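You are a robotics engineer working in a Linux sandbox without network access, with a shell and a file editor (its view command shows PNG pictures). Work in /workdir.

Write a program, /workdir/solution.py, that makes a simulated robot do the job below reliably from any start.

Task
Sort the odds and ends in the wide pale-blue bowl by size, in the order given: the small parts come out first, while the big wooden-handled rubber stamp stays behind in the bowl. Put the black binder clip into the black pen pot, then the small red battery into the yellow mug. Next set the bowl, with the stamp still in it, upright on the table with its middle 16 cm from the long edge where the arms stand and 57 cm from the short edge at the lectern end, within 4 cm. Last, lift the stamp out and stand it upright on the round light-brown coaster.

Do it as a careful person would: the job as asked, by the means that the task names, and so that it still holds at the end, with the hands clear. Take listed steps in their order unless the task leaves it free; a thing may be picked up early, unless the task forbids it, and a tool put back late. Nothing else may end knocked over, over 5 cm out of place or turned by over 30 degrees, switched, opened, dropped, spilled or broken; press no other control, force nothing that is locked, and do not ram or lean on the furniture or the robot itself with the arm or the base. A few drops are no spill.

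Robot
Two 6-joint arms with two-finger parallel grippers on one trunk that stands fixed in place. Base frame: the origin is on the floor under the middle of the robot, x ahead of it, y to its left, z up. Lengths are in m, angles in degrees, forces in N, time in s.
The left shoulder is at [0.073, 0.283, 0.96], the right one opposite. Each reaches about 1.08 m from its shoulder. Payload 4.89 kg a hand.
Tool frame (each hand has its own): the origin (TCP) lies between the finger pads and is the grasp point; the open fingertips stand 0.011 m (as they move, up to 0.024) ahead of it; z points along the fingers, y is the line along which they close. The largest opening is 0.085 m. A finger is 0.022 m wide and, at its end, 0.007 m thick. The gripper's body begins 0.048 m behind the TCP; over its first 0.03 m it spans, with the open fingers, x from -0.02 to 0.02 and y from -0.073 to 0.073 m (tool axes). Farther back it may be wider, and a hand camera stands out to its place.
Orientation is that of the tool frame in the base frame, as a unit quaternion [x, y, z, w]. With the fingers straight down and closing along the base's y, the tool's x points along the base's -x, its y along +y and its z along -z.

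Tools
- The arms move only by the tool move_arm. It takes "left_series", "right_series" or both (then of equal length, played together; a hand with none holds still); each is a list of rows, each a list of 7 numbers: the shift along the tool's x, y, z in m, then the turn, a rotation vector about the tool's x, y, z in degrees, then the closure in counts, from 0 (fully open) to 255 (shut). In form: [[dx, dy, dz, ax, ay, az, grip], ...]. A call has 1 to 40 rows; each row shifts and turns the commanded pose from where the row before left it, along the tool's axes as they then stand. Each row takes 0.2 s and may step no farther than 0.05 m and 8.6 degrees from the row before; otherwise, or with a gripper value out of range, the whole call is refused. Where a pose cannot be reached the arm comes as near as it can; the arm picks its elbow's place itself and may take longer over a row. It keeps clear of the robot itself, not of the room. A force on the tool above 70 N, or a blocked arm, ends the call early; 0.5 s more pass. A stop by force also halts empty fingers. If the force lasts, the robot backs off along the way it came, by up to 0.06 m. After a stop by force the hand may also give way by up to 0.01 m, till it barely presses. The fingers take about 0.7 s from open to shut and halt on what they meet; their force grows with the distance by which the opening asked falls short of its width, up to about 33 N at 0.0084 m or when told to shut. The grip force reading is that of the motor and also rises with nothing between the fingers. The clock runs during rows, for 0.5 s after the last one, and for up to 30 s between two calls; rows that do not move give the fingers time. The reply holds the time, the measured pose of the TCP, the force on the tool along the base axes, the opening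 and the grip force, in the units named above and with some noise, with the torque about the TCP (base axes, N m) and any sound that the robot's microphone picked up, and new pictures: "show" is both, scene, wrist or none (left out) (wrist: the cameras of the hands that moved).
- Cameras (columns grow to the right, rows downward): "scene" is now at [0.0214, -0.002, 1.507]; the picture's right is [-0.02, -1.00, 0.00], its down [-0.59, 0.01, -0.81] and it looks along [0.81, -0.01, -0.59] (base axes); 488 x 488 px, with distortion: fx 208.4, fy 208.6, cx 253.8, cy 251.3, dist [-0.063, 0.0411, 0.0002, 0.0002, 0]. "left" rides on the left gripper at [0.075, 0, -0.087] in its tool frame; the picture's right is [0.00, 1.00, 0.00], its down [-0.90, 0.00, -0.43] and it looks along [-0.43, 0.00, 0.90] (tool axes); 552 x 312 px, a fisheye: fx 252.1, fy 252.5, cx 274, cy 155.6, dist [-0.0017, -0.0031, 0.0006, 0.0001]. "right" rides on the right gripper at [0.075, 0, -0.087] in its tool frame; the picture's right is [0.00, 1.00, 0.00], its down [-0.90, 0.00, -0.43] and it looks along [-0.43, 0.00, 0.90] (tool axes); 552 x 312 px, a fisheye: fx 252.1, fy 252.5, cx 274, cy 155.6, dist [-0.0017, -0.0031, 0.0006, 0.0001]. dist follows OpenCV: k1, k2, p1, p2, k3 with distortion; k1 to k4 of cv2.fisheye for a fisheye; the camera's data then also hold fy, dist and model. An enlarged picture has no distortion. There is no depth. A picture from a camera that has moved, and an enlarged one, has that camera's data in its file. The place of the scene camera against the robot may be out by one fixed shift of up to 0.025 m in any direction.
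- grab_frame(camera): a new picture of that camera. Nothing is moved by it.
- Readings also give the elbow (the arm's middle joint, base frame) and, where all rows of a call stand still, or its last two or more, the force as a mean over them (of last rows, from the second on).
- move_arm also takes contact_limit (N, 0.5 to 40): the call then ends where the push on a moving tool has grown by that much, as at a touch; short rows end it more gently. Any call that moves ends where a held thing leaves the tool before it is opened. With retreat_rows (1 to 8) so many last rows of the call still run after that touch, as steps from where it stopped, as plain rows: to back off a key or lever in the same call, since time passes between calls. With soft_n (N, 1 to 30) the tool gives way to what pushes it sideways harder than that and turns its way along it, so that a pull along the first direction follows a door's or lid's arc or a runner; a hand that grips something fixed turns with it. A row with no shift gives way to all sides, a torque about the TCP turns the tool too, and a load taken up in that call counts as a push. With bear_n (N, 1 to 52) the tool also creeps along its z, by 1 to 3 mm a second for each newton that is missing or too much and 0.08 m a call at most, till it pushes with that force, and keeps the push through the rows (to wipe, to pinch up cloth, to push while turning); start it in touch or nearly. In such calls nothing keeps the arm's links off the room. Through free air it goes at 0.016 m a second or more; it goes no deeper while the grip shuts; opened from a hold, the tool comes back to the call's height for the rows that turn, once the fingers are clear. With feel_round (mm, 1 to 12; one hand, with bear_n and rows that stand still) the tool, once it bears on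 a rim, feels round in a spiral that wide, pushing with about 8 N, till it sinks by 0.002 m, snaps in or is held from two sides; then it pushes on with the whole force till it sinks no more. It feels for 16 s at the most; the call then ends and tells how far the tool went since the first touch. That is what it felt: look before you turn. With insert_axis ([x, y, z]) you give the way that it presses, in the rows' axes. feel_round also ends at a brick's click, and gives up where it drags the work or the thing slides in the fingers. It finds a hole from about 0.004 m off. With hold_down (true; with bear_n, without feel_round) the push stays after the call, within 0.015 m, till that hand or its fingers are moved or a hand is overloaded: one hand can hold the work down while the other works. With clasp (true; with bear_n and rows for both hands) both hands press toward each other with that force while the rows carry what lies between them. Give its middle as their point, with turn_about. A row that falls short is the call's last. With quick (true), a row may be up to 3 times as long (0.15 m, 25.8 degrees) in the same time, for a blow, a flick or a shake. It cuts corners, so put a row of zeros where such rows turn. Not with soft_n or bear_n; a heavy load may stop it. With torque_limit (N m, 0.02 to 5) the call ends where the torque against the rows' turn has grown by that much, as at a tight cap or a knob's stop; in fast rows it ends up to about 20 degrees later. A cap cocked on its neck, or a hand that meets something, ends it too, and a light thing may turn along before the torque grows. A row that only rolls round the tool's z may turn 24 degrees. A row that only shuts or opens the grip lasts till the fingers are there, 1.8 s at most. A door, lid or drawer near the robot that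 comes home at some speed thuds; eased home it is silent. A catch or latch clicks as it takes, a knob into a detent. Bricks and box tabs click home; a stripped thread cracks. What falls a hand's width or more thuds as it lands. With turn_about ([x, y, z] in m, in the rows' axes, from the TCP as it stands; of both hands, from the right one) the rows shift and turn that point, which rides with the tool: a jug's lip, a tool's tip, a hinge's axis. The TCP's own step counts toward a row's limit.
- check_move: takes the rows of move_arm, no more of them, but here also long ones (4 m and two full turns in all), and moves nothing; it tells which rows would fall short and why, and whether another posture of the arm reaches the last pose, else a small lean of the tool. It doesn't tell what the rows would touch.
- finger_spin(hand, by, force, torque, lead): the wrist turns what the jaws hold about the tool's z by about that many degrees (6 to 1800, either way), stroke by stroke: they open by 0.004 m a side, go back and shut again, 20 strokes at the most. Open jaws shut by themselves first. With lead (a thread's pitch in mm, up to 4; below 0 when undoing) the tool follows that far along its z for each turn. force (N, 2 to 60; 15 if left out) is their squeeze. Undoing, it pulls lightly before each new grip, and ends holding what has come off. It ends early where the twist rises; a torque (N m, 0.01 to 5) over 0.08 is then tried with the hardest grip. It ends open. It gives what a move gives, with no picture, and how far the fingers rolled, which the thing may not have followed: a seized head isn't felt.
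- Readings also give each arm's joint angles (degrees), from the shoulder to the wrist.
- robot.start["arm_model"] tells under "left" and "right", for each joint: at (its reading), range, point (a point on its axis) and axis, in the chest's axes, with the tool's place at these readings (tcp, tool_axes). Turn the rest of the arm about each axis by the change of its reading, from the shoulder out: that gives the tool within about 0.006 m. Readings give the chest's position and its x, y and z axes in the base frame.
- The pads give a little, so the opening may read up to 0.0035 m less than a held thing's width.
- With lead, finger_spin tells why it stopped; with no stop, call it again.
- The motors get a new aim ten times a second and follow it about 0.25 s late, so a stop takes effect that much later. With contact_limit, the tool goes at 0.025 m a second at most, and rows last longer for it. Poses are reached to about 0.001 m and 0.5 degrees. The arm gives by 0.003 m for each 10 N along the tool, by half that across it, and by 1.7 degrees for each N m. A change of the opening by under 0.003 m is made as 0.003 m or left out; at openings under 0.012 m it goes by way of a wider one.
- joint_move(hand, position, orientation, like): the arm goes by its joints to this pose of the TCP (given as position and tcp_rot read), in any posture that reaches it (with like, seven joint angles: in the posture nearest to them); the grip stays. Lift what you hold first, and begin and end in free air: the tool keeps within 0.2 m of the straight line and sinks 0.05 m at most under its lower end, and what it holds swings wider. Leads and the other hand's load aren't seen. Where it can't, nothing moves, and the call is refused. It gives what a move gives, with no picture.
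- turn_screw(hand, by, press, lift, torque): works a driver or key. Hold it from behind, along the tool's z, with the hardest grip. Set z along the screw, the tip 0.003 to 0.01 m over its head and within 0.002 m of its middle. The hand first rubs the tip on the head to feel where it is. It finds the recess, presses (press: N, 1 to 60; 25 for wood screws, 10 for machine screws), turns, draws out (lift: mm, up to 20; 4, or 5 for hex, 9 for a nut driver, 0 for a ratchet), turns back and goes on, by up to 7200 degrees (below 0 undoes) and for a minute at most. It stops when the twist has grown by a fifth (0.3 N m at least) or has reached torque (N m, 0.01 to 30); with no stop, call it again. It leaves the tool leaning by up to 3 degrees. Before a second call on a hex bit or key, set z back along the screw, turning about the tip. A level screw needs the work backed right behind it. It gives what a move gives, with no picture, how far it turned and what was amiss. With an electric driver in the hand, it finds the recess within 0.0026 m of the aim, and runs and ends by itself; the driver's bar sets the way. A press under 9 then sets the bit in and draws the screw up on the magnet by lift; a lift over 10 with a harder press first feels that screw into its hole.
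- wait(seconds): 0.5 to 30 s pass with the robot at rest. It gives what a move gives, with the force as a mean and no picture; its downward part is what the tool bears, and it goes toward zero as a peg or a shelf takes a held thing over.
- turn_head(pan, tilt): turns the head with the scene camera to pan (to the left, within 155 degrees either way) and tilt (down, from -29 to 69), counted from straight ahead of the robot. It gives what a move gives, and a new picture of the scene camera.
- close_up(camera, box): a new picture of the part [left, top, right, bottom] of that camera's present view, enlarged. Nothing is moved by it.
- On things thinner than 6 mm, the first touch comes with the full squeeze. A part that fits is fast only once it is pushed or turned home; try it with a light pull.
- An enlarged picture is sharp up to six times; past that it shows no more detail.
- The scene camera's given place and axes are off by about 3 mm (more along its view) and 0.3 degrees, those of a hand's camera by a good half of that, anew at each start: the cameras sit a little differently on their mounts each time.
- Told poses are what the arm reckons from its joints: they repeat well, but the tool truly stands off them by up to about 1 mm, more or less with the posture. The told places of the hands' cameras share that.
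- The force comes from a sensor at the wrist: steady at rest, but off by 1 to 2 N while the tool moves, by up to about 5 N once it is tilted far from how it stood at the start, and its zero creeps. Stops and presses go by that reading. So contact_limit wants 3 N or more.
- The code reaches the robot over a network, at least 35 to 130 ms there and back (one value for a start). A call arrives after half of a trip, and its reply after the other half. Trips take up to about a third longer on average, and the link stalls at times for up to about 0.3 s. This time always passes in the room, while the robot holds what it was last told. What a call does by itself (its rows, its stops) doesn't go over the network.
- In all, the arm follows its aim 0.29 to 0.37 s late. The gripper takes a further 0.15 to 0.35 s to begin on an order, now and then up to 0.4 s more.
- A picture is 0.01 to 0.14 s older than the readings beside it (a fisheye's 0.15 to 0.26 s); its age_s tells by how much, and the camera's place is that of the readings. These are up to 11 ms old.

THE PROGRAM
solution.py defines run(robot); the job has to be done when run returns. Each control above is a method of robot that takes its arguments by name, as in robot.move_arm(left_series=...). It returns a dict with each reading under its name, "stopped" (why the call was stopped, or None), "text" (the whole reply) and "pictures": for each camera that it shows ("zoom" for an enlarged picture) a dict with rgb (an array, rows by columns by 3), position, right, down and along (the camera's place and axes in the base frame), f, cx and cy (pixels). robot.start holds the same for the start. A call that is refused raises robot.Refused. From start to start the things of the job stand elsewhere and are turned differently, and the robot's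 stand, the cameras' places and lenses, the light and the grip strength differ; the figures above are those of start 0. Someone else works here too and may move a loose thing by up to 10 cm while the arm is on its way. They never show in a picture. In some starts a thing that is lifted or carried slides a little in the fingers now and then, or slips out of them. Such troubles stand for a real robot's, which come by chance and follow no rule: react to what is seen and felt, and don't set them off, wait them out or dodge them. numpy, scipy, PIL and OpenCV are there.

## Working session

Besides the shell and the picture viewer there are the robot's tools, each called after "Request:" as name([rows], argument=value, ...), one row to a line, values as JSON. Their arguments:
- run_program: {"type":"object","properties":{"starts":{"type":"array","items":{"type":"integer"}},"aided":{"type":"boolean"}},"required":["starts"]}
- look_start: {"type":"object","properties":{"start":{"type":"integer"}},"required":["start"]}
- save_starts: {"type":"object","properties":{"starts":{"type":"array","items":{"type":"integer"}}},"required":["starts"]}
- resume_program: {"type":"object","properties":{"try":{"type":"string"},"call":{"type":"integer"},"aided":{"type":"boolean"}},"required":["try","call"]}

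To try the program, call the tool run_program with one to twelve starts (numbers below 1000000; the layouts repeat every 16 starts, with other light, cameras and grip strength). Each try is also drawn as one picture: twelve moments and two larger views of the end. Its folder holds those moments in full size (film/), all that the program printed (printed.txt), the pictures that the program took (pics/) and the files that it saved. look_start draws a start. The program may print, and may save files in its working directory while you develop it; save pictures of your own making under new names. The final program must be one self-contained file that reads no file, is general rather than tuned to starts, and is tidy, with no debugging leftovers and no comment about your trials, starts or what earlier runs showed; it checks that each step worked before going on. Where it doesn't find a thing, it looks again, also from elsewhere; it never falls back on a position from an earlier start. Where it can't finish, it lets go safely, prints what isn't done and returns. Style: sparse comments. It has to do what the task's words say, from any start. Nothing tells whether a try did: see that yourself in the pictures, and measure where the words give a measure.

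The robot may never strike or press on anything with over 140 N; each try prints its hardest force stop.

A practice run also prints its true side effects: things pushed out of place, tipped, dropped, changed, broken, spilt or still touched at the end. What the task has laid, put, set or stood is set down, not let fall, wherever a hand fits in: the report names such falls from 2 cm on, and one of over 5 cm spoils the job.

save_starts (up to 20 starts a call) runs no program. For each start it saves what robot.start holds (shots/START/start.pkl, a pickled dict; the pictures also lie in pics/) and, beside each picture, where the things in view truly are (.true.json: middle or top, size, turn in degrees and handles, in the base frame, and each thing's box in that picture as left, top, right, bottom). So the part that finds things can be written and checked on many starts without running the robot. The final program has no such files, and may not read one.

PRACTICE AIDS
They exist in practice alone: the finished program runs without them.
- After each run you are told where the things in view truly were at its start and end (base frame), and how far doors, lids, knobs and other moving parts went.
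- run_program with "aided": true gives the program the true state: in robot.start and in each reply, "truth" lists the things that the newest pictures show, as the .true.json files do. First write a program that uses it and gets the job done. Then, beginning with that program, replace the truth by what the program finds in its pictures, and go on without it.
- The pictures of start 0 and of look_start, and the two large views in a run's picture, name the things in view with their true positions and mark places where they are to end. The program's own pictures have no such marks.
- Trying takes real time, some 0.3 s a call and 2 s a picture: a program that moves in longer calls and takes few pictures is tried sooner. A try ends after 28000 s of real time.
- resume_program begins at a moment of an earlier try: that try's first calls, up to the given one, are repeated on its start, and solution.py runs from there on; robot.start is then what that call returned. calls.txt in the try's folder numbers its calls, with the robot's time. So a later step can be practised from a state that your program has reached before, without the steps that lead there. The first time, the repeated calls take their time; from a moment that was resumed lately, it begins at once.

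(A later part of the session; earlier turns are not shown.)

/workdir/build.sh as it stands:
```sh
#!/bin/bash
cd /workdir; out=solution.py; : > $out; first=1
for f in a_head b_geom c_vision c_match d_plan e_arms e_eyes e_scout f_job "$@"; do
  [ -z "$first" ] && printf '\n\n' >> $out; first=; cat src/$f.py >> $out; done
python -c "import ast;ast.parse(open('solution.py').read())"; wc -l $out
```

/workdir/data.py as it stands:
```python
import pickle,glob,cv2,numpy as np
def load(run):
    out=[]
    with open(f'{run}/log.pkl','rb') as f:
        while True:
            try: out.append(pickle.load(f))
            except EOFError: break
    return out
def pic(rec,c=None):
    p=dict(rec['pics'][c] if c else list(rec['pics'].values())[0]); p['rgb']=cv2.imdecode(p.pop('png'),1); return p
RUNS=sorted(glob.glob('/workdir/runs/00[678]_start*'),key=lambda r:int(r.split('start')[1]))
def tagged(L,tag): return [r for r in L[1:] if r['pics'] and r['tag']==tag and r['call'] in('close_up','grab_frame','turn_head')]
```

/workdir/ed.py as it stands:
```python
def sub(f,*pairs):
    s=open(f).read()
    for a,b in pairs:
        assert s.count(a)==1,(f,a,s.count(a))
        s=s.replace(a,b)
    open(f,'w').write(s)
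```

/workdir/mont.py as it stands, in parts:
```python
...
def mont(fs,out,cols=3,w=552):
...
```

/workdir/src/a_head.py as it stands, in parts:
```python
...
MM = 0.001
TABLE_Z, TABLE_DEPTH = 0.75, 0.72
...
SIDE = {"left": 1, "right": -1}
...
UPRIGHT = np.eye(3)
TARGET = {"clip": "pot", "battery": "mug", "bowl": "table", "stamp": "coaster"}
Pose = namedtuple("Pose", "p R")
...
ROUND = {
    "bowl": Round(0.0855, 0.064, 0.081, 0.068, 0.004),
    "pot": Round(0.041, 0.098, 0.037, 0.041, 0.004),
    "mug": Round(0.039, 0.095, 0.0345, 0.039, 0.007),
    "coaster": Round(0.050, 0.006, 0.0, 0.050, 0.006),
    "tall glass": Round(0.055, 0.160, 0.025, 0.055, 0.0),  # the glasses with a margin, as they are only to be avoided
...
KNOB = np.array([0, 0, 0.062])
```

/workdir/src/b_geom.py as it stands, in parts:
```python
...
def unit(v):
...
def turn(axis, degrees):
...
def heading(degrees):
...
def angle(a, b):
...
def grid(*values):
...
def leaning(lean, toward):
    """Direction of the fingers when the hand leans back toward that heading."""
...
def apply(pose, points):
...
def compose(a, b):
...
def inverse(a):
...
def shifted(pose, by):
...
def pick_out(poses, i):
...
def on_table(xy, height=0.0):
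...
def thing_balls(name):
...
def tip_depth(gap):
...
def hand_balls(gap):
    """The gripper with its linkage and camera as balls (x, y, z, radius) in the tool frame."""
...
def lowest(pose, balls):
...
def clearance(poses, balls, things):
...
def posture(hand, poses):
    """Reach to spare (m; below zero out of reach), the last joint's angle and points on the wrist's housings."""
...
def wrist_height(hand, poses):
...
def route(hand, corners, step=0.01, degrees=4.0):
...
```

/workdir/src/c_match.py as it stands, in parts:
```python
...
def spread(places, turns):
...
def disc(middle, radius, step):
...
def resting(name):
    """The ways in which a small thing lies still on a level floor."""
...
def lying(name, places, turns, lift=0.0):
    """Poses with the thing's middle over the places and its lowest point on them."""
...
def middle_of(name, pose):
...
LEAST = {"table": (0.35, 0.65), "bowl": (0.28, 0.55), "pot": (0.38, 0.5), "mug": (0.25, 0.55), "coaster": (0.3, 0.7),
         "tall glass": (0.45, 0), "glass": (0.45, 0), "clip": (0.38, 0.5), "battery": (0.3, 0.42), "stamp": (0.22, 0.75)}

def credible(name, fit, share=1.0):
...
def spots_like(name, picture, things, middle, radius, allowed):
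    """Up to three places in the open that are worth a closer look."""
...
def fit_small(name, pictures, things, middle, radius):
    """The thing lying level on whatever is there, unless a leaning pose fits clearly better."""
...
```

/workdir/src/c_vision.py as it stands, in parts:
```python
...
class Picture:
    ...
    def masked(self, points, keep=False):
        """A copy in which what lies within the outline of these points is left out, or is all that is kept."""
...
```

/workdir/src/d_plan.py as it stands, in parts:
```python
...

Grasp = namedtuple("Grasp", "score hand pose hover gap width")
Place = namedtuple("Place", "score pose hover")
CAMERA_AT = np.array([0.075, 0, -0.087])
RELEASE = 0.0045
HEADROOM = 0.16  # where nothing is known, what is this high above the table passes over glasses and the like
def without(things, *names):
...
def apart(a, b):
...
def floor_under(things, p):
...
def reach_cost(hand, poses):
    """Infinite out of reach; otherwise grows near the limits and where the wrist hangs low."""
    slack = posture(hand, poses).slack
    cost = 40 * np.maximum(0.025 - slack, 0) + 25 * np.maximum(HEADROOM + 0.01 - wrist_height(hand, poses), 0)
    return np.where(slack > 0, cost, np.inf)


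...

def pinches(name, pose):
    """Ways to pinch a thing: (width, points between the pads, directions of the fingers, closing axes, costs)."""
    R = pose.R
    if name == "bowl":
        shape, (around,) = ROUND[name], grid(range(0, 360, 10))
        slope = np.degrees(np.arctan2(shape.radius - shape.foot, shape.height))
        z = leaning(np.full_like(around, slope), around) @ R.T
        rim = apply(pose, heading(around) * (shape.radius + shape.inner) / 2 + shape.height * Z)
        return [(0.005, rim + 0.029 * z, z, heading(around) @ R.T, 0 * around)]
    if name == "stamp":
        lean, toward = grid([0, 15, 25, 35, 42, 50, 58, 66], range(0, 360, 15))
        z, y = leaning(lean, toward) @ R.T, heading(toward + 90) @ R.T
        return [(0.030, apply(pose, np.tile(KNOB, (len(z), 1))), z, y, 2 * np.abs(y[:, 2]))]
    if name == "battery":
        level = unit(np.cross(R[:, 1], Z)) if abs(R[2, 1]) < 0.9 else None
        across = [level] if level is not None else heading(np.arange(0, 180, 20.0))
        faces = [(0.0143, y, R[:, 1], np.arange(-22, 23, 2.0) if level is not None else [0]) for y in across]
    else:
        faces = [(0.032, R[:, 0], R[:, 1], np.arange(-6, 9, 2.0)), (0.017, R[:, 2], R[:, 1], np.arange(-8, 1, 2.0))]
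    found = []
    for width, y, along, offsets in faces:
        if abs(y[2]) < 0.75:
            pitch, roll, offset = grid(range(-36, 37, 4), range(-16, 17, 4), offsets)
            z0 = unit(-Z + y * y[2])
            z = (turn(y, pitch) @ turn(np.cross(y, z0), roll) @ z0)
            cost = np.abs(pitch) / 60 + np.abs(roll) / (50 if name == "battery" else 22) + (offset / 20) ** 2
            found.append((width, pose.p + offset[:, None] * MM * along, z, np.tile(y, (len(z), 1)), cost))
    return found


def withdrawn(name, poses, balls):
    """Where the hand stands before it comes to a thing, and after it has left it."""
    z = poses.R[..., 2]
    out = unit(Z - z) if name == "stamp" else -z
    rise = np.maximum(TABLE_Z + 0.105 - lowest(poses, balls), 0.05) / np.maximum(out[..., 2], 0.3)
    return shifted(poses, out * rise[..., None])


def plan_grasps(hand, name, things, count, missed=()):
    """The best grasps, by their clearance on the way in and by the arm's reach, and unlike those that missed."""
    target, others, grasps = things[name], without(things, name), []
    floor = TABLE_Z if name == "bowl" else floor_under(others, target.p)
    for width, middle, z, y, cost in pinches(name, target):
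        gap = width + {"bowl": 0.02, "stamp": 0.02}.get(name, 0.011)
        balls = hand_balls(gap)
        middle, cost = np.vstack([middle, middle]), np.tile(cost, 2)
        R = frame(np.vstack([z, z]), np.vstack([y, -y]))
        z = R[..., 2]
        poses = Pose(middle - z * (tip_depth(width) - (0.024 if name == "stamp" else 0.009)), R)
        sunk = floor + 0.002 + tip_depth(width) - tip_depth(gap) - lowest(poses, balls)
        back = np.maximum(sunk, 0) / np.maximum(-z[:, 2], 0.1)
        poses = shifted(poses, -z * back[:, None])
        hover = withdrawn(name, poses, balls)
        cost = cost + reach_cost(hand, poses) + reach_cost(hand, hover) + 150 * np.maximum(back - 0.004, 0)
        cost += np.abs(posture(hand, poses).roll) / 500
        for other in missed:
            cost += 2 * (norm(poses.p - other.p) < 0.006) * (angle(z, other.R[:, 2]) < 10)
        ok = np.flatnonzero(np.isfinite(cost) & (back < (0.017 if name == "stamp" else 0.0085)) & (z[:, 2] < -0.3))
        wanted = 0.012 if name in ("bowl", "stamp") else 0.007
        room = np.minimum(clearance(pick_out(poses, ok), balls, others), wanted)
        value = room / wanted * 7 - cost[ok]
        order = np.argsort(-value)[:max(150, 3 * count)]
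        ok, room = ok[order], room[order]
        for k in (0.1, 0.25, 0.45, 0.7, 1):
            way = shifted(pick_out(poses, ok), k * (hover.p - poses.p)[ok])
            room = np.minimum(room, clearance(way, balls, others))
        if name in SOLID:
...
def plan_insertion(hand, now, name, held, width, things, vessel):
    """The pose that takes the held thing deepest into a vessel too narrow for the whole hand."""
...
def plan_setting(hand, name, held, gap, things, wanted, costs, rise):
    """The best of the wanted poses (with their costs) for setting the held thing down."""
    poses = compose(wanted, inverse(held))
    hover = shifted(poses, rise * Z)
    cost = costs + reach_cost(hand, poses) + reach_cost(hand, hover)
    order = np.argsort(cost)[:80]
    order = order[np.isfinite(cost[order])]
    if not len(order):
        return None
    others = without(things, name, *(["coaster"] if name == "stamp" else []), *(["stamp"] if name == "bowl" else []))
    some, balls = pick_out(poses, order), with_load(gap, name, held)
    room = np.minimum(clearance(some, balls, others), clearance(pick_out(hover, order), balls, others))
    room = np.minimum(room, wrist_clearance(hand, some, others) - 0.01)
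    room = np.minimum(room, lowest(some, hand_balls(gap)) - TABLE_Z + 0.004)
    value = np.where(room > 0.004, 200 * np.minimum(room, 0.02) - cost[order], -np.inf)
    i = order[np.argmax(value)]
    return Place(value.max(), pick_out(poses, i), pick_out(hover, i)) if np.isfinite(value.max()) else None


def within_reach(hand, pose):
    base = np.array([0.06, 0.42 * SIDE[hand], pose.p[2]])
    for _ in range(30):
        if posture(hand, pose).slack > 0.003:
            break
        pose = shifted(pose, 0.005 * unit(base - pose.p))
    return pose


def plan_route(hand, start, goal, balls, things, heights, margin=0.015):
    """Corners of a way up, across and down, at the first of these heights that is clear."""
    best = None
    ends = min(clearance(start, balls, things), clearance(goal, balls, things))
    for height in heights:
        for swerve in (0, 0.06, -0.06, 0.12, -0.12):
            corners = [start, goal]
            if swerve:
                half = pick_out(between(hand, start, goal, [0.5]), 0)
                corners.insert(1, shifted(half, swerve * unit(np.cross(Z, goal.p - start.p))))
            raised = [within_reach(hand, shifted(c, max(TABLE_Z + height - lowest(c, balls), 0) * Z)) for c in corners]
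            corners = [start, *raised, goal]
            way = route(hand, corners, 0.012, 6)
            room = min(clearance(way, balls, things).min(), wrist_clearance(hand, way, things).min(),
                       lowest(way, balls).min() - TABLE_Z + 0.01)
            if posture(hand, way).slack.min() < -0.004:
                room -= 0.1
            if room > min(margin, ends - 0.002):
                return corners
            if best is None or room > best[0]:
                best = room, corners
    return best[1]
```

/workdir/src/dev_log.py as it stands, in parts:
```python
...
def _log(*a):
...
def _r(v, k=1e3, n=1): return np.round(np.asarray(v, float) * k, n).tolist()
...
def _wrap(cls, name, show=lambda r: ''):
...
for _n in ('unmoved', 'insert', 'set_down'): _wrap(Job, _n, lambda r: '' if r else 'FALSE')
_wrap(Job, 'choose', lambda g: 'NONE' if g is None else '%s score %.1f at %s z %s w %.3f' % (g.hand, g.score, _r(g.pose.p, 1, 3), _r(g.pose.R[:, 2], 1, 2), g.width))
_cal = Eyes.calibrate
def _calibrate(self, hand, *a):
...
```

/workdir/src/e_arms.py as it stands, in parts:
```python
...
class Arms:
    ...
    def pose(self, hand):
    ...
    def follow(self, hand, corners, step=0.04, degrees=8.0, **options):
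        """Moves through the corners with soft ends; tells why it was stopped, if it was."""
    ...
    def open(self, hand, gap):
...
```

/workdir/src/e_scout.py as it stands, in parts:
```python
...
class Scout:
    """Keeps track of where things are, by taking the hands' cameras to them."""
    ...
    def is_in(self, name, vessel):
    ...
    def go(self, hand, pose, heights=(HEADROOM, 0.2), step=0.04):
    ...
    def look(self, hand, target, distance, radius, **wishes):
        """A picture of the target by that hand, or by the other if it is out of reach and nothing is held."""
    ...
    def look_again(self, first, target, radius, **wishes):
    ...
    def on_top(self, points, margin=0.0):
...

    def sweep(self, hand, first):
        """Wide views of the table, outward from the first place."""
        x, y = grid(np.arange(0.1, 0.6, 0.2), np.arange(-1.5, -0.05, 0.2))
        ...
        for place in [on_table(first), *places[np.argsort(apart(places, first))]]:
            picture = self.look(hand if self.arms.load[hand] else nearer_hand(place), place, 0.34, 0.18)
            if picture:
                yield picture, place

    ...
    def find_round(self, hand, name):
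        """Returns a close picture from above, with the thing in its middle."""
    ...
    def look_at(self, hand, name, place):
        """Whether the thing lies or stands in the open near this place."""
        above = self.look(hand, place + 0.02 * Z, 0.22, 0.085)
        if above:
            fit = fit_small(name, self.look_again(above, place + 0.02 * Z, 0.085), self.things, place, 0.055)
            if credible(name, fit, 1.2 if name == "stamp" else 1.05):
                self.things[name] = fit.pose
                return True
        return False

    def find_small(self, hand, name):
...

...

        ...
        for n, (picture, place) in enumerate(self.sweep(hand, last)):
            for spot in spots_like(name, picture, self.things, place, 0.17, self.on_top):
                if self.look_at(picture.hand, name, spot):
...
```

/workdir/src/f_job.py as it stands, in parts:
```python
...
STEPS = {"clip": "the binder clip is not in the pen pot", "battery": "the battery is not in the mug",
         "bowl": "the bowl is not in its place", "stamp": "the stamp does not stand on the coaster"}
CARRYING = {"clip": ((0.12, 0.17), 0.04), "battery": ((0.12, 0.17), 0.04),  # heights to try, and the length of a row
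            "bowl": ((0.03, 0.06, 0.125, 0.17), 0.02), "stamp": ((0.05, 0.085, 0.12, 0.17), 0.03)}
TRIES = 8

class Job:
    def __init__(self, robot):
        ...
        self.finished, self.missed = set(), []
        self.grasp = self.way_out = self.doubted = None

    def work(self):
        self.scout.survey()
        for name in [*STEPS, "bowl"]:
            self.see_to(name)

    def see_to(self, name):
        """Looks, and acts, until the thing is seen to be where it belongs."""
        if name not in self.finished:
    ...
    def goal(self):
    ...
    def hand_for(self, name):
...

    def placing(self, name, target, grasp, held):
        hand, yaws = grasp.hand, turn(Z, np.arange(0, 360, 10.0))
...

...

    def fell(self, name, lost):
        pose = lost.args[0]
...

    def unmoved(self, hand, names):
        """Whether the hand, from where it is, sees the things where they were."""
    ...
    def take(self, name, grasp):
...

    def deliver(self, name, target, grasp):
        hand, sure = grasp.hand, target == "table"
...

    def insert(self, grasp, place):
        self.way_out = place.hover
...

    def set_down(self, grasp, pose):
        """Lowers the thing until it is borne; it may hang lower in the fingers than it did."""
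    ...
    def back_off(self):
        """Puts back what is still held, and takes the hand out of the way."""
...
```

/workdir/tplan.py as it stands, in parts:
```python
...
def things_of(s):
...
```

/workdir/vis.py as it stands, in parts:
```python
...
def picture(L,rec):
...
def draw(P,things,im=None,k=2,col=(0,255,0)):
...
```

View /workdir/v/m.png

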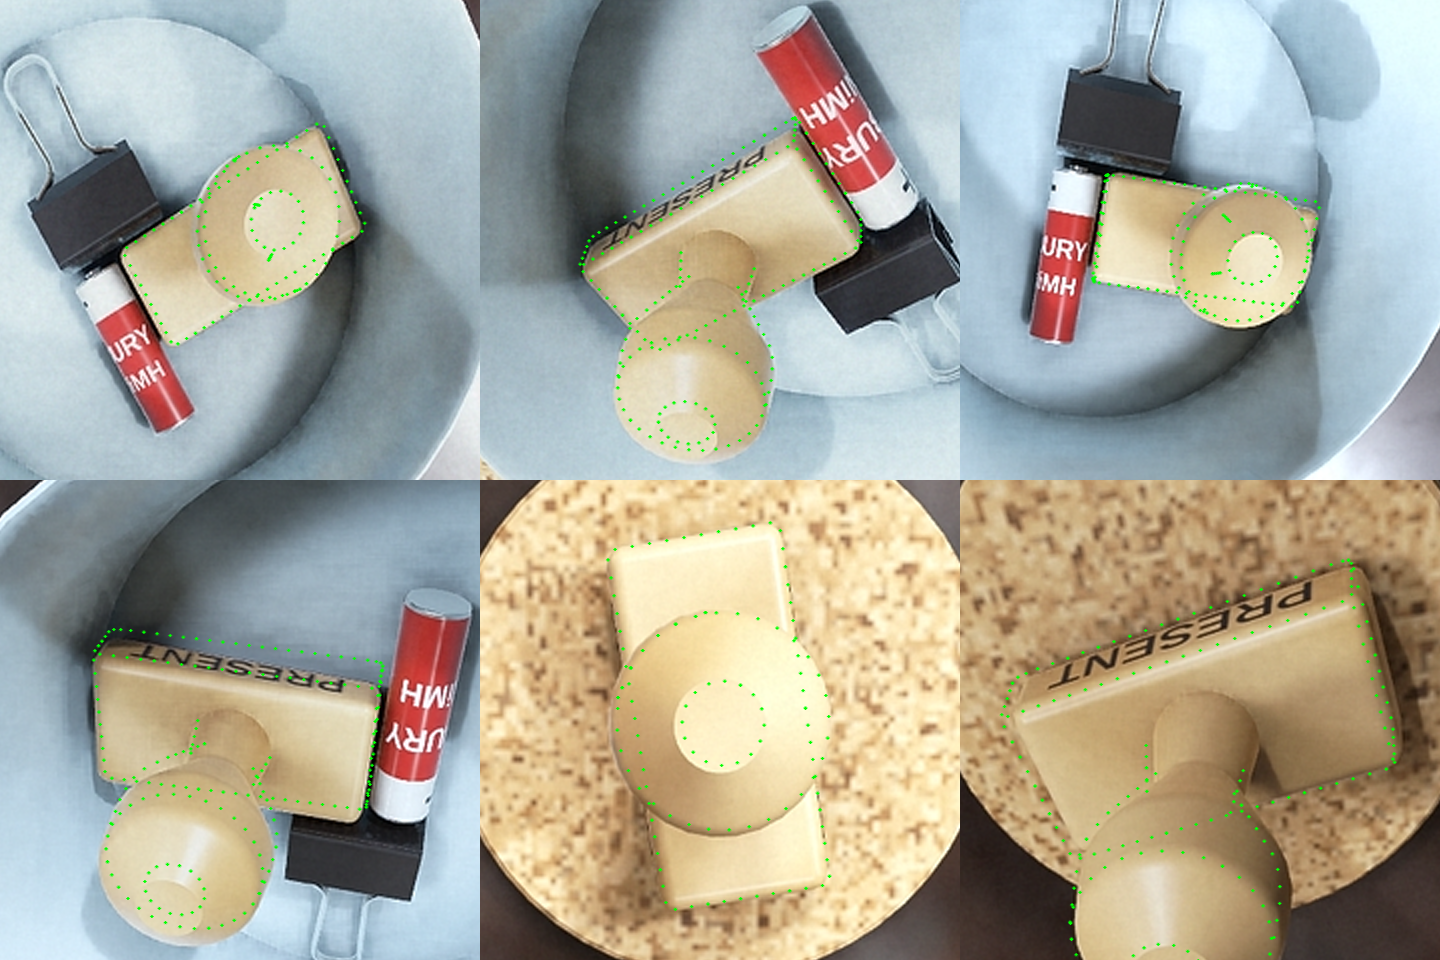

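```bash
cd /workdir && cat > /tmp/e1.py <<'EOF'
from ed import sub
s=open('src/d_plan.py').read()
a=s.index('def pinches(name, pose):'); b=s.index('def withdrawn(')
s=s[:a]+'''def rim_pinches(pose):
    shape, (around,) = ROUND["bowl"], grid(range(0, 360, 10))
    slope = np.degrees(np.arctan2(shape.radius - shape.foot, shape.height))
    z = leaning(np.full_like(around, slope), around)
    rim = heading(around) * (shape.radius + shape.inner) / 2 + shape.height * Z
    return [Pinch(0.005, 0.025, 0.0085, apply(pose, rim + 0.038 * z), z, heading(around), 0 * around)]


def stamp_pinches(pose):
    """By the knob, or, for a stamp that has fallen over, by its block."""
    found = []
    for width, towards, insets in ((0.030, range(0, 360, 15), None), (0.062, (90, 270), (0, -6)), (0.030, (0, 180), (0, 12))):
        lean, toward, inset = grid([0, 15, *range(25, 76, 7), 90, 105, 120], towards, insets or [0])
        z, y = leaning(lean, toward), heading(toward + 90) @ pose.R.T
        if insets:
            height = np.where(lean < 90, 3 + 11 * np.sin(np.radians(lean)), 10 + 15 * z[:, 2])
            tips, give = (inset[:, None] * heading(toward) + height[:, None] * Z) * MM, 0.005
        else:
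            tips, give = KNOB + 0.024 * z, 0.019
        found.append(Pinch(width, width + 0.02, give, apply(pose, tips), z @ pose.R.T, y, 2 * np.abs(y[:, 2]) + bool(insets)))
    return found


def small_pinches(name, pose):
    R = pose.R
    if name == "battery":
        level = unit(np.cross(R[:, 1], Z)) if abs(R[2, 1]) < 0.9 else None
        across = [level] if level is not None else heading(np.arange(0, 180, 20.0))
        faces = [(0.0143, y, np.arange(-22, 23, 2.0) if level is not None else [0]) for y in across]
    else:
        faces = [(0.032, R[:, 0], np.arange(-6, 9, 2.0)), (0.017, R[:, 2], np.arange(-8, 1, 2.0))]
    found = []
    for width, y, offsets in faces:
        if abs(y[2]) < 0.75:
            pitch, roll, offset = grid(range(-36, 37, 4), range(-16, 17, 4), offsets)
            down = unit(-Z + y * y[2])
            z = turn(y, pitch) @ turn(np.cross(y, down), roll) @ down
            cost = np.abs(pitch) / 60 + np.abs(roll) / (50 if name == "battery" else 22) + (offset / 20) ** 2
            tips = pose.p + offset[:, None] * MM * R[:, 1] + 0.009 * z
            found.append(Pinch(width, width + 0.011, 0.0085, tips, z, np.tile(y, (len(z), 1)), cost))
    return found


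def pinches(name, pose):
    if name == "bowl":
        return rim_pinches(pose)
    return stamp_pinches(pose) if name == "stamp" else small_pinches(name, pose)


'''+s[b:]
open('src/d_plan.py','w').write(s)
sub('src/d_plan.py',
('''Grasp = namedtuple(''','''Pinch = namedtuple("Pinch", "width gap give tips z y cost")  # give: how far the fingertips may stay short
Grasp = namedtuple('''),
('''    for width, middle, z, y, cost in pinches(name, target):
        gap = width + {"bowl": 0.02, "stamp": 0.02}.get(name, 0.011)
        balls = hand_balls(gap)
        middle, cost = np.vstack([middle, middle]), np.tile(cost, 2)
''','''    for width, gap, give, tips, z, y, cost in pinches(name, target):
        balls = hand_balls(gap)
        tips, cost = np.vstack([tips, tips]), np.tile(cost, 2)
'''),
('Pose(middle - z * (tip_depth(width) - (0.024 if name == "stamp" else 0.009)), R)','Pose(tips - z * tip_depth(width), R)'),
('''        ok = np.flatnonzero(np.isfinite(cost) & (back < (0.017 if name == "stamp" else 0.0085)) & (z[:, 2] < -0.3))
''','''        ok = np.flatnonzero(np.isfinite(cost) & (back < give) & (z[:, 2] < -0.3))
'''),
('''    """Infinite out of reach; otherwise grows near the limits and where the wrist hangs low."""
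    slack = posture(hand, poses).slack
    cost = 40 * np.maximum(0.025 - slack, 0) + 25 * np.maximum(HEADROOM + 0.01 - wrist_height(hand, poses), 0)
    return np.where(slack > 0, cost, np.inf)
''','''    """Infinite out of reach; otherwise grows near the limits and where the wrist or the camera hangs low."""
    slack, camera = posture(hand, poses).slack, lowest(poses, CAMERA_BODY) - TABLE_Z
    cost = 40 * np.maximum(0.025 - slack, 0) + 25 * np.maximum(HEADROOM + 0.01 - wrist_height(hand, poses), 0)
    return np.where((slack > 0) & (camera > 0.015), cost + 50 * np.maximum(0.06 - camera, 0), np.inf)
'''),
('''RELEASE = 0.0045''','''CAMERA_BODY = np.array([[0.082, 0, -0.102, 0.028]])
RELEASE = 0.0045'''),
('''    room = np.minimum(room, lowest(some, hand_balls(gap)) - TABLE_Z + 0.004)
    value = np.where(room > 0.004, 200 * np.minimum(room, 0.02) - cost[order], -np.inf)
''','''    above = lowest(some, hand_balls(gap)) > floor_under(without(things, name), wanted.p[order]) + 0.0015
    value = np.where(above & (room > 0.004), 200 * np.minimum(room, 0.02) - cost[order], -np.inf)
'''),
('''            raised = [within_reach(hand, shifted(c, max(TABLE_Z + height - lowest(c, balls), 0) * Z)) for c in corners]
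            corners = [start, *raised, goal]
''','''            raised = [shifted(c, max(TABLE_Z + height - lowest(c, balls), 0) * Z) for c in corners]
            sag = max(TABLE_Z + height - lowest(route(hand, raised, 0.05, 15), balls).min(), 0)
            corners = [start, *(within_reach(hand, shifted(c, sag * Z)) for c in raised), goal]
'''))
EOF
PYTHONPATH=. python /tmp/e1.py; cat tplan.py | head -30; cat > t12.py <<'EOF'
from vis import *
import sys
def best(name,T,wanted,costs,rise,hands=('left','right')):
    out=(-np.inf,None,None)
    for hand in hands:
        for g in plan_grasps(hand,name,T,400):
            p=plan_setting(hand,name,compose(inverse(g.pose),T[name]),g.gap,T,wanted,costs,rise)
            if p and g.score+p.score>out[0]: out=(g.score+p.score,g,p)
    return out
def d(b): return '  none                        ' if b[1] is None else '%5.1f %s w%2d lean %2d/%2d wr %3d/%3d'%(b[0],b[1].hand[0],b[1].width*1e3,angle(b[1].pose.R[:,2],-Z),angle(b[2].pose.R[:,2],-Z),wrist_height(b[1].hand,b[1].pose)*1e3,wrist_height(b[1].hand,b[2].pose)*1e3)
if __name__=='__main__':
  yaws=turn(Z,np.arange(0,360,10.))
  for s in (0,3):
    T=dict(things_of(s)); home=T['bowl'].p.copy(); T['bowl']=Pose(home+[-.11,.21,0],UPRIGHT); T.pop('clip'); T.pop('battery')
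    for tip,tn in((turn(X,90.),'long'),(turn(Y,105.),'short')):
        for h in range(0,360,30):
            R=turn(Z,h-np.degrees(np.arctan2(tip[1,2],tip[0,2])))@tip; T['stamp']=pick_out(lying('stamp',home[None],R[None]),0)
            a=best('stamp',T,spread(on_table(T['coaster'].p,.006)[None],yaws),0,.04); b=best('stamp',T,spread(home[None],yaws),0,.04)
            print(s,tn,'%3d'%h,d(a),'|',d(b))
EOF
python t12.py
```

```text
import time
for f in ['a_head','b_geom','d_plan']: exec(open(f'src/{f}.py').read())
from lay import truth
def things_of(s):
    T=truth(s); th={}
    for k,n in (('bowl','rinsing bowl'),('pot','pen pot'),('coaster','coaster')): th[k]=Pose(on_table(T[n]['centre']),np.eye(3))
    m=T['mug']; th['mug']=Pose(on_table(m['centre'])-0.0185*heading(m['yaw']),turn(Z,m['yaw']))
    b=th['bowl'].p
    th['clip']=Pose(b+[0,.0235,.0125],np.eye(3)); th['battery']=Pose(b+[-.009,-.016,.0112],np.eye(3)); th['stamp']=Pose(b+[.031,-.005,.004],np.eye(3))
    return th
if __name__=='__main__':
  np.set_printoptions(precision=3,suppress=True)
  print(len(hand_balls(.03)))
  for s in (0,2,8,5):
    th=things_of(s)
    for name,hand,v in (('clip','left','pot'),('battery','right','mug')):
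        t=time.time(); g=plan_grasps(hand,name,th)[0]; t=time.time()-t
        print(s,name,'%.2f'%g.score,g.pose.p-th[name].p,g.pose.R[:,2],g.pose.R[:,0],'cl %.4f'%clearance(g.pose,hand_balls(g.gap),without(th,name)),'slack %.3f %.3f'%(posture(hand,g.pose).slack,posture(hand,g.hover).slack),'t%.1f'%t)
        held=compose(inverse(g.pose),th[name]); t=time.time()
        p=plan_insertion(hand,g.hover,name,held,g.width,th,v)
        print('     ins %.2f'%p.score,p.pose.p-th[v].p,p.pose.R[:,2],p.pose.R[:,0],compose(p.pose,held).p[2],'t%.1f'%(time.time()-t))
        del th[name]
0 long   0   none                         |   none                        
0 long  30   none                         |   none                        
0 long  60   none                         |   none                        
0 long  90   2.6 l w30 lean 36/52 wr 123/ 73 |   4.7 l w30 lean 36/52 wr 123/130
0 long 120  -1.0 r w30 lean 29/59 wr 136/ 37 |   2.5 l w30 lean 29/59 wr 136/108
0 long 150   3.2 r w30 lean 43/46 wr  96/106 |   5.9 r w30 lean 43/46 wr  96/149
0 long 180   2.7 l w30 lean 43/46 wr  66/105 |   4.0 r w30 lean 29/59 wr 125/108
0 long 210   4.8 l w30 lean 43/46 wr  96/105 |   5.8 l w30 lean 43/45 wr  96/146
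0 long 240   2.2 r w30 lean 36/52 wr 113/ 72 |   4.5 r w30 lean 36/52 wr 113/130
0 long 270   3.2 r w30 lean 43/45 wr 107/106 |   5.8 r w30 lean 50/39 wr  89/167
0 long 300   none                         |   none                        
0 long 330   none                         |   none                        
0 short   0   none                         |   none                        
0 short  30   none                         |   none                        
0 short  60   none                         |   none                        
0 short  90  -5.3 l w30 lean 58/46 wr  97/ 72 |   1.6 l w30 lean 45/59 wr 138/ 64
0 short 120   none                         |  -4.3 r w30 lean 37/67 wr 155/ 41
0 short 150  -0.9 r w30 lean 45/59 wr  91/ 35 |   2.0 r w30 lean 37/67 wr 151/ 41
0 short 180  -2.5 r w30 lean 52/52 wr  28/ 71 |   1.5 r w30 lean 37/67 wr 126/ 41
0 short 210   1.4 l w30 lean 58/46 wr  24/103 |   2.5 l w30 lean 52/52 wr  59/128
0 short 240   none                         |   1.9 r w30 lean 45/59 wr 110/ 64
0 short 270  -0.9 r w30 lean 45/59 wr 105/ 35 |   2.0 r w30 lean 37/67 wr 155/ 41
0 short 300   none                         |   none                        
0 short 330   none                         |   none                        
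3 long   0   none                         |   1.0 l w30 lean 15/74 wr 154/ 62
3 long  30   2.2 l w62 lean 36/52 wr 126/ 88 |   4.7 l w30 lean 22/67 wr 147/ 86
3 long  60   6.8 l w30 lean 50/39 wr  89/172 |   6.9 l w30 lean 43/46 wr 107/149
3 long  90   6.1 l w30 lean 43/46 wr 107/155 |   6.3 l w30 lean 43/46 wr 107/149
3 long 120   3.1 l w30 lean 29/59 wr 136/114 |   3.9 l w30 lean 29/60 wr 136/108
3 long 150   4.1 l w30 lean 29/59 wr 124/114 |   5.9 r w30 lean 43/46 wr 107/145
3 long 180   4.1 l w30 lean 29/59 wr 124/114 |   5.1 l w30 lean 29/59 wr 124/108
3 long 210  -0.0 l w62 lean 36/52 wr 120/ 88 |   3.3 l w62 lean 22/67 wr 152/ 39
3 long 240   none                         |   none                        
3 long 270   none                         |   none                        
3 long 300   3.0 r w30 lean 44/45 wr 107/106 |   5.1 r w30 lean 50/38 wr  89/167
3 long 330   none                         |   1.1 l w62 lean 22/67 wr 152/ 39
3 short   0   none                         |   none                        
3 short  30   none                         |   1.9 l w30 lean 37/67 wr 155/ 41
3 short  60   5.4 l w30 lean 58/46 wr  66/153 |   5.5 l w30 lean 58/46 wr  66/147
3 short  90   2.1 l w30 lean 45/59 wr 105/113 |   3.0 l w30 lean 37/67 wr 155/ 41
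3 short 120   none                         |  -2.3 l w30 lean 37/67 wr 148/ 41
3 short 150   0.4 l w30 lean 52/52 wr  58/ 91 |   2.5 l w30 lean 37/67 wr 125/ 41
3 short 180   0.4 l w30 lean 52/52 wr  58/ 91 |   2.5 l w30 lean 37/67 wr 124/ 41
3 short 210  -2.1 l w30 lean 52/52 wr  84/ 91 |   0.4 l w30 lean 37/67 wr 147/ 41
3 short 240   none                         |   none                        
3 short 270   none                         |   none                        
3 short 300   1.3 r w30 lean 58/46 wr  66/102 |   3.5 r w30 lean 65/39 wr  44/163
3 short 330   none                         |   none                        
```

```bash
cd /workdir && python - <<'EOF'
from vis import *
L=load('runs/012_start22'); print([(r['n'],r['call']) for r in L[8:14]])
ims=[draw(picture(L,r),{k:Pose(*v) for k,v in L[14]['things'].items()},k=1) for r in L[1:14] if r['call']=='close_up' and r['kw']['camera']=='scene']
mont(ims,'v/m.png',3,600)
EOF
```

```text
[(8, 'turn_head'), (9, 'close_up'), (10, 'close_up'), (11, 'close_up'), (12, 'move_arm'), (13, 'close_up')]
```

View /workdir/v/m.png

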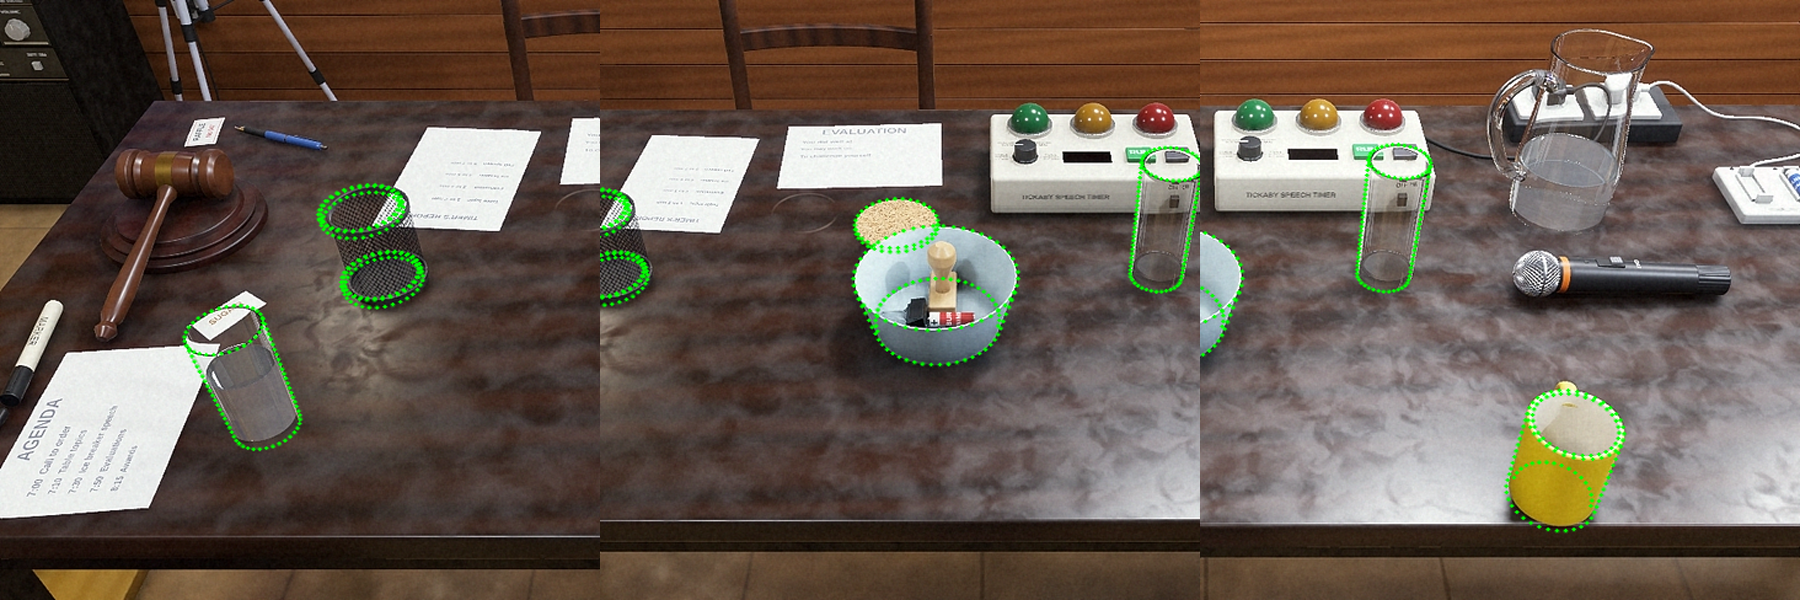

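```bash
cd /workdir && cat > /tmp/e1.py <<'EOF'
from ed import sub
s=open('src/f_job.py').read()
a=s.index('    def placing(self'); b=s.index('    def fell(')
s=s[:a]+'''    def aim(self, name, target):
        if target in ("pot", "mug"):
            return Aim(target, None, 0, 0)
        if target == "table":
            poses = spread(disc(self.goal(), 0.02, 0.01), UPRIGHT[None])
            return Aim(target, poses, 250 * apart(poses.p, self.goal()), 0.03)
        if target == "spare":
            return self.righting()
        floor = on_table(self.things[target].p, ROUND[target].floor)
        if target == "coaster":
            return Aim(target, spread(floor[None], YAWS), 0, 0.04)
        poses = lying(name, disc(floor, 0.025, 0.025), resting(name))
        return Aim(target, poses, angle(poses.R[..., 2], Z) / 30, 0.09)

    def righting(self):
        """A fallen stamp is stood up where the bowl was, or first laid there so that it can be."""
        upright = Aim("spare", spread(self.spare[None], YAWS), 0, 0.04)
        laid = lying("stamp", self.spare[None], resting("stamp")[::2])
        laid = pick_out(laid, laid.R[:, 2, 2] < 0.5)
        onward = [self.choose("stamp", upright, {**self.things, "stamp": pose})[0] for pose in map(Pose, *laid)]
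        costs = np.concatenate([np.zeros(len(YAWS)), 13 - np.array(onward)])
        return Aim("spare", Pose(*map(np.concatenate, zip(upright.poses, laid))), costs, 0.04)

    def choose(self, name, aim, things):
        """The grasp that is best both for taking the thing and for putting it down, after its score."""
        best, first = (-np.inf, None), self.hand_for(name)
        strange = apart(things[name].p, self.spare) if aim.target == "spare" else 0  # unknown things may stand near
        for hand in SIDE:
            grasps = plan_grasps(hand, name, things, 400 if aim.poses else 6, self.missed)
            for grasp in grasps:
                place = plan_placing(name, grasp, compose(inverse(grasp.pose), things[name]), things, aim)
                if place:
                    risk = 2 * (hand != first) + strange * max(angle(grasp.pose.R[:, 2], -Z) - 15, 0) / 2
                    best = max(best, (grasp.score + place.score - risk, grasp), key=lambda choice: choice[0])
        return best

    def bring(self, name, target):
        if target == "coaster" and angle(self.things[name].R[:, 2], Z) > 20:
            target = "spare"
        for target in (target, {"clip": "bowl", "battery": "bowl", "stamp": "spare"}.get(name)):
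            if target and not self.grasp and not (target == "bowl" and self.scout.is_in(name, target)):
                aim = self.aim(name, target)
                _, self.grasp = self.choose(name, aim, self.things)
        try:
            if self.grasp:
                self.take(name, self.grasp)
                self.deliver(name, aim, self.grasp)
        except Lost as lost:
            self.fell(name, lost)
        except Setback:
            pass
        self.back_off()

'''+s[b:]
a=s.index('    def deliver(self'); b=s.index('    def insert(')
s=s[:a]+'''    def deliver(self, name, aim, grasp):
        hand, target = grasp.hand, aim.target
        sure = target not in ROUND
        for _ in range(4):
            place = plan_placing(name, grasp, self.arms.load[hand].held, self.things, aim)
            if not place or not self.scout.go(hand, place.hover, *CARRYING[name]):
                return
            if sure or self.unmoved(hand, [target]):
                if self.set_down(grasp, place.pose) if aim.poses else self.insert(grasp, place):
                    return
                self.arms.follow(hand, [place.hover], 0.02)
            if target in ROUND:
                before = self.things[target]
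                self.scout.find_round(hand, target)
                aim, sure = self.aim(name, target), apart(self.things[target].p, before.p) < 0.004

'''+s[b:]
open('src/f_job.py','w').write(s)
sub('src/f_job.py',
('''        self.grasp = self.way_out = self.doubted = None

''','''        self.grasp = self.way_out = self.doubted = self.spare = None

'''),
('''        for name in [*STEPS, "bowl"]:
            self.see_to(name)
''','''        for name in [*STEPS, "bowl"]:
            self.see_to(name)
            if name == "battery":
                self.spare = self.things["bowl"].p
'''),
('''TRIES = 8''','''YAWS = turn(Z, np.arange(0, 360, 10.0))
TRIES = 9'''))
sub('src/d_plan.py',
('''Place = namedtuple(''','''Aim = namedtuple("Aim", "target poses costs rise")  # without poses, the thing goes into a narrow vessel
Place = namedtuple('''),
('''def within_reach(''','''def plan_placing(name, grasp, held, things, aim):
    if aim.poses:
        return plan_setting(grasp.hand, name, held, grasp.gap, things, aim.poses, aim.costs, aim.rise)
    return plan_insertion(grasp.hand, grasp.hover, name, held, grasp.width, things, aim.target)


def within_reach('''))
sub('src/e_scout.py',
('''        above = self.look(hand, place + 0.02 * Z, 0.22, 0.085)
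        if above:
            fit = fit_small(name, self.look_again(above, place + 0.02 * Z, 0.085), self.things, place, 0.055)
            if credible(name, fit, 1.2 if name == "stamp" else 1.05):
                self.things[name] = fit.pose
                return True
        return False
''','''        for _ in range(2):
            above = self.look(hand, place + 0.02 * Z, 0.22, 0.085)
            if not above:
                break
            pictures = [self.top_only(picture, place, 0.16) for picture in self.look_again(above, place + 0.02 * Z, 0.085)]
            fit = fit_small(name, pictures, self.things, place, 0.055)
            seen = on_table(middle_of(name, fit.pose))
            if credible(name, fit) and apart(seen, place) < 0.04:
                self.things[name] = fit.pose
                return True
            if not credible(name, fit, 0.75) or apart(seen, place) < 0.02:
                break
            place = seen
        return False
'''),
('''    def sweep(self''','''    def top_only(self, picture, place, radius):
        around = disc(on_table(place), radius, 0.01)
        return picture.masked(around[self.on_top(around, -0.005)], keep=True)

    def sweep(self'''),
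('spots_like(name, picture, self.things, place, 0.17, self.on_top)','spots_like(name, self.top_only(picture, place, 0.28), self.things, place, 0.18, self.on_top)'),
('0.34, 0.18)','0.34, 0.2)'))
sub('src/c_match.py',('"stamp": (0.22, 0.75)','"stamp": (0.2, 0.65)'))
sub('src/dev_log.py',
('''_wrap(Job, 'choose', lambda g: 'NONE' if g is None else '%s score %.1f at %s z %s w %.3f' % (g.hand, g.score, _r(g.pose.p, 1, 3), _r(g.pose.R[:, 2], 1, 2), g.width))
''','''_choose = Job.choose
def _choose2(self, name, aim, things):
    t0 = _time.process_time(); s, g = _choose(self, name, aim, things)
    if things is self.things: _log('    -> choose', name, aim.target, 'NONE' if g is None else '%s score %.1f/%.1f at %s z %s w %.3f' % (g.hand, g.score, s, _r(g.pose.p, 1, 3), _r(g.pose.R[:, 2], 1, 2), g.width), 'cpu %.1f' % (_time.process_time() - t0))
    return s, g
Job.choose = _choose2
'''))
EOF
PYTHONPATH=. python /tmp/e1.py; ./build.sh dev_log; cat > t13.py <<'EOF'
# offline feasibility of fallen things at random places
from vis import *
import sys
for f in ['e_arms','e_eyes','e_scout','f_job']: exec(open(f'/workdir/src/{f}.py').read())
def job_of(s):
    J=Job.__new__(Job); J.scout=Scout.__new__(Scout); T=J.things=J.scout.things=dict(things_of(s)); J.missed=[]; b=T['bowl'].p.copy(); J.spare=b
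    T['glass']=Pose(b+[-.14,.43,0],UPRIGHT); T['tall glass']=Pose(b+[.08,-.25,0],UPRIGHT); J.scout.table=Pose(b+[-.27,.78,0],UPRIGHT)
    return J,T,b
def free(name,T,pose): 
    b=thing_balls(name); return clearance(pose,b,{k:v for k,v in T.items() if k not in(name,'coaster')})
if __name__=='__main__':
  rng=np.random.default_rng(int(sys.argv[2])); name=sys.argv[1]
  for i in range(int(sys.argv[3])):
    s=rng.integers(16); J,T,b=job_of(s); T.pop('clip')
    if name!='clip': T.pop('battery')
    if name=='stamp': T['bowl']=Pose(b+[-.11,.21,0],UPRIGHT)
    a,c=T['bowl'].p,T[TARGET[name]].p
    while True:
        p=a+(c-a)*rng.uniform(0,1)+np.append(rng.normal(size=2)*.05,0); p[2]=floor_under(T,p)
        Rs=resting(name); R=turn(Z,rng.uniform(0,15))@Rs[rng.integers(24 if name=='stamp' else 0,len(Rs))]
        pose=pick_out(lying(name,p[None],R[None]),0)
        if free(name,T,pose)>0 and not (name!='stamp' and apart(p,c)<.04) and apart(p,T['pot'].p)>.04: break
    T[name]=pose; t0=time.time(); steps=[]
    for k in range(4):
        target=TARGET[name] if name!='stamp' or angle(T[name].R[:,2],Z)<20 else 'spare'
        aim=J.aim(name,target); sc,g=J.choose(name,aim,T)
        if g is None and name!='stamp' and not J.scout.is_in(name,'bowl'): target='bowl'; aim=J.aim(name,target); sc,g=J.choose(name,aim,T)
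        if g is None: steps.append('NONE'); break
        held=compose(inverse(g.pose),T[name]); pl=plan_placing(name,g,held,T,aim)
        steps.append('%s %s w%d %.1f(%.1f) %d/%d'%(target,g.hand[0],g.width*1e3,sc,g.score,angle(g.pose.R[:,2],-Z),angle(pl.pose.R[:,2],-Z))); T[name]=compose(pl.pose,held)
        if target==TARGET[name]: break
    print(s,np.round(p[:2],2).tolist(),'tilt %d'%angle(R[:,2],Z),'in' if apart(p,a)<.08 else '','cl %d'%(free(name,T,pose)*1e3),' | '.join(steps),'%.0fs'%(time.time()-t0),flush=True)
EOF
python t13.py stamp 0 30
```

```text
1529 solution.py
13 [0.8, 0.24] tilt 105  cl 10 NONE 4s
10 [0.9, 0.12] tilt 105  cl 100 spare l w30 0.8(5.9) 14/14 | spare l w30 3.9(1.3) 59/45 | coaster l w30 11.0(7.0) 25/24 12s
4 [0.57, 0.25] tilt 105  cl 19 spare l w30 -0.7(6.0) 0/0 | spare l w30 2.6(4.0) 45/59 | coaster l w30 10.7(6.8) 31/31 11s
13 [0.93, 0.2] tilt 89  cl 100 spare l w62 2.5(5.7) 15/15 | spare l w30 6.0(3.2) 43/45 | coaster l w30 11.0(7.0) 24/24 12s
6 [0.81, 0.15] tilt 105  cl 34 spare l w30 0.6(6.0) 14/15 | spare l w30 3.6(1.3) 59/45 | coaster l w30 10.3(6.8) 31/31 10s
10 [0.87, 0.13] tilt 105  cl 100 spare l w30 1.2(5.4) 37/67 | coaster l w30 11.0(7.0) 25/25 8s
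8 [1.01, 0.08] tilt 89  cl 100 spare l w62 -4.9(4.8) 29/29 | spare l w62 2.7(3.4) 37/52 | coaster l w30 9.1(6.4) 38/38 9s
1 [0.86, 0.17] tilt 89  cl 20 spare l w30 0.5(4.0) 14/14 | spare l w30 5.7(3.0) 44/45 | coaster l w30 7.9(6.5) 38/38 10s
11 [0.88, 0.16] tilt 105  cl 100 spare l w30 0.3(4.8) 37/67 | coaster l w30 11.0(7.0) 24/24 6s
15 [1.06, 0.13] tilt 89  cl 100 NONE 5s
0 [1.06, 0.09] tilt 89  cl 74 NONE 4s
1 [0.89, 0.11] tilt 89  cl 49 spare l w62 2.3(5.8) 0/0 | spare l w30 5.7(3.0) 43/46 | coaster l w30 7.9(6.5) 39/39 8s
2 [1.03, 0.1] tilt 105  cl 66 spare l w30 -1.5(5.6) 30/30 | spare l w30 3.9(1.3) 58/46 | coaster l w30 11.0(7.0) 25/25 11s
1 [1.03, 0.1] tilt 105  cl 98 NONE 3s
6 [0.76, 0.26] tilt 105 in cl 16 spare l w30 0.6(5.9) 14/14 | spare l w30 3.6(1.3) 59/45 | coaster l w30 10.3(6.8) 31/31 8s
0 [0.84, 0.11] tilt 89  cl 2 spare l w62 1.3(5.5) 22/22 | spare l w30 5.7(3.0) 43/45 | coaster l w30 8.3(6.5) 38/38 8s
0 [0.91, 0.04] tilt 89  cl 23 spare l w30 -0.7(3.9) 14/14 | spare l w30 4.6(4.0) 37/52 | coaster l w30 8.1(6.4) 38/38 8s
3 [0.68, 0.31] tilt 105 in cl 4 spare l w30 2.3(6.0) 14/14 | spare l w30 5.3(2.4) 58/46 | coaster l w30 11.0(7.0) 14/14 12s
12 [0.87, 0.21] tilt 105  cl 100 spare l w30 0.5(5.5) 37/67 | coaster l w30 11.0(7.0) 25/25 6s
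10 [1.02, 0.15] tilt 89  cl 100 NONE 4s
13 [0.7, 0.26] tilt 105 in cl 6 spare l w30 -0.3(5.9) 14/14 | spare l w30 2.8(1.9) 52/52 | coaster l w30 11.0(7.0) 24/24 10s
15 [0.86, 0.21] tilt 89  cl 55 spare l w62 2.9(5.9) 0/0 | spare l w30 6.0(3.2) 43/46 | coaster l w30 11.0(7.0) 25/25 11s
15 [0.94, 0.21] tilt 89  cl 100 spare l w30 3.6(5.0) 22/67 | coaster l w30 11.0(7.0) 24/24 6s
9 [0.86, 0.2] tilt 105  cl 28 spare l w30 -1.3(6.0) 0/0 | spare l w30 1.9(5.4) 37/67 | coaster l w30 11.0(7.0) 24/24 9s
4 [0.97, -0.01] tilt 105  cl 100 spare l w30 -0.0(5.0) 37/67 | coaster l w30 10.7(6.8) 31/31 6s
15 [0.82, 0.13] tilt 89  cl 73 spare l w30 4.2(3.8) 36/52 | coaster l w30 11.0(7.0) 24/24 7s
0 [0.93, 0.09] tilt 105  cl 18 NONE 4s
11 [0.72, 0.36] tilt 105  cl 19 spare l w30 -0.5(5.9) 0/0 | spare l w30 2.6(4.0) 45/59 | coaster l w30 11.0(7.0) 25/25 11s
14 [0.95, 0.18] tilt 89  cl 100 spare l w62 -1.2(5.9) 15/15 | spare l w30 2.7(2.4) 29/59 | coaster l w30 11.0(7.0) 25/25 11s
1 [0.99, -0.04] tilt 89  cl 100 NONE 4s
```

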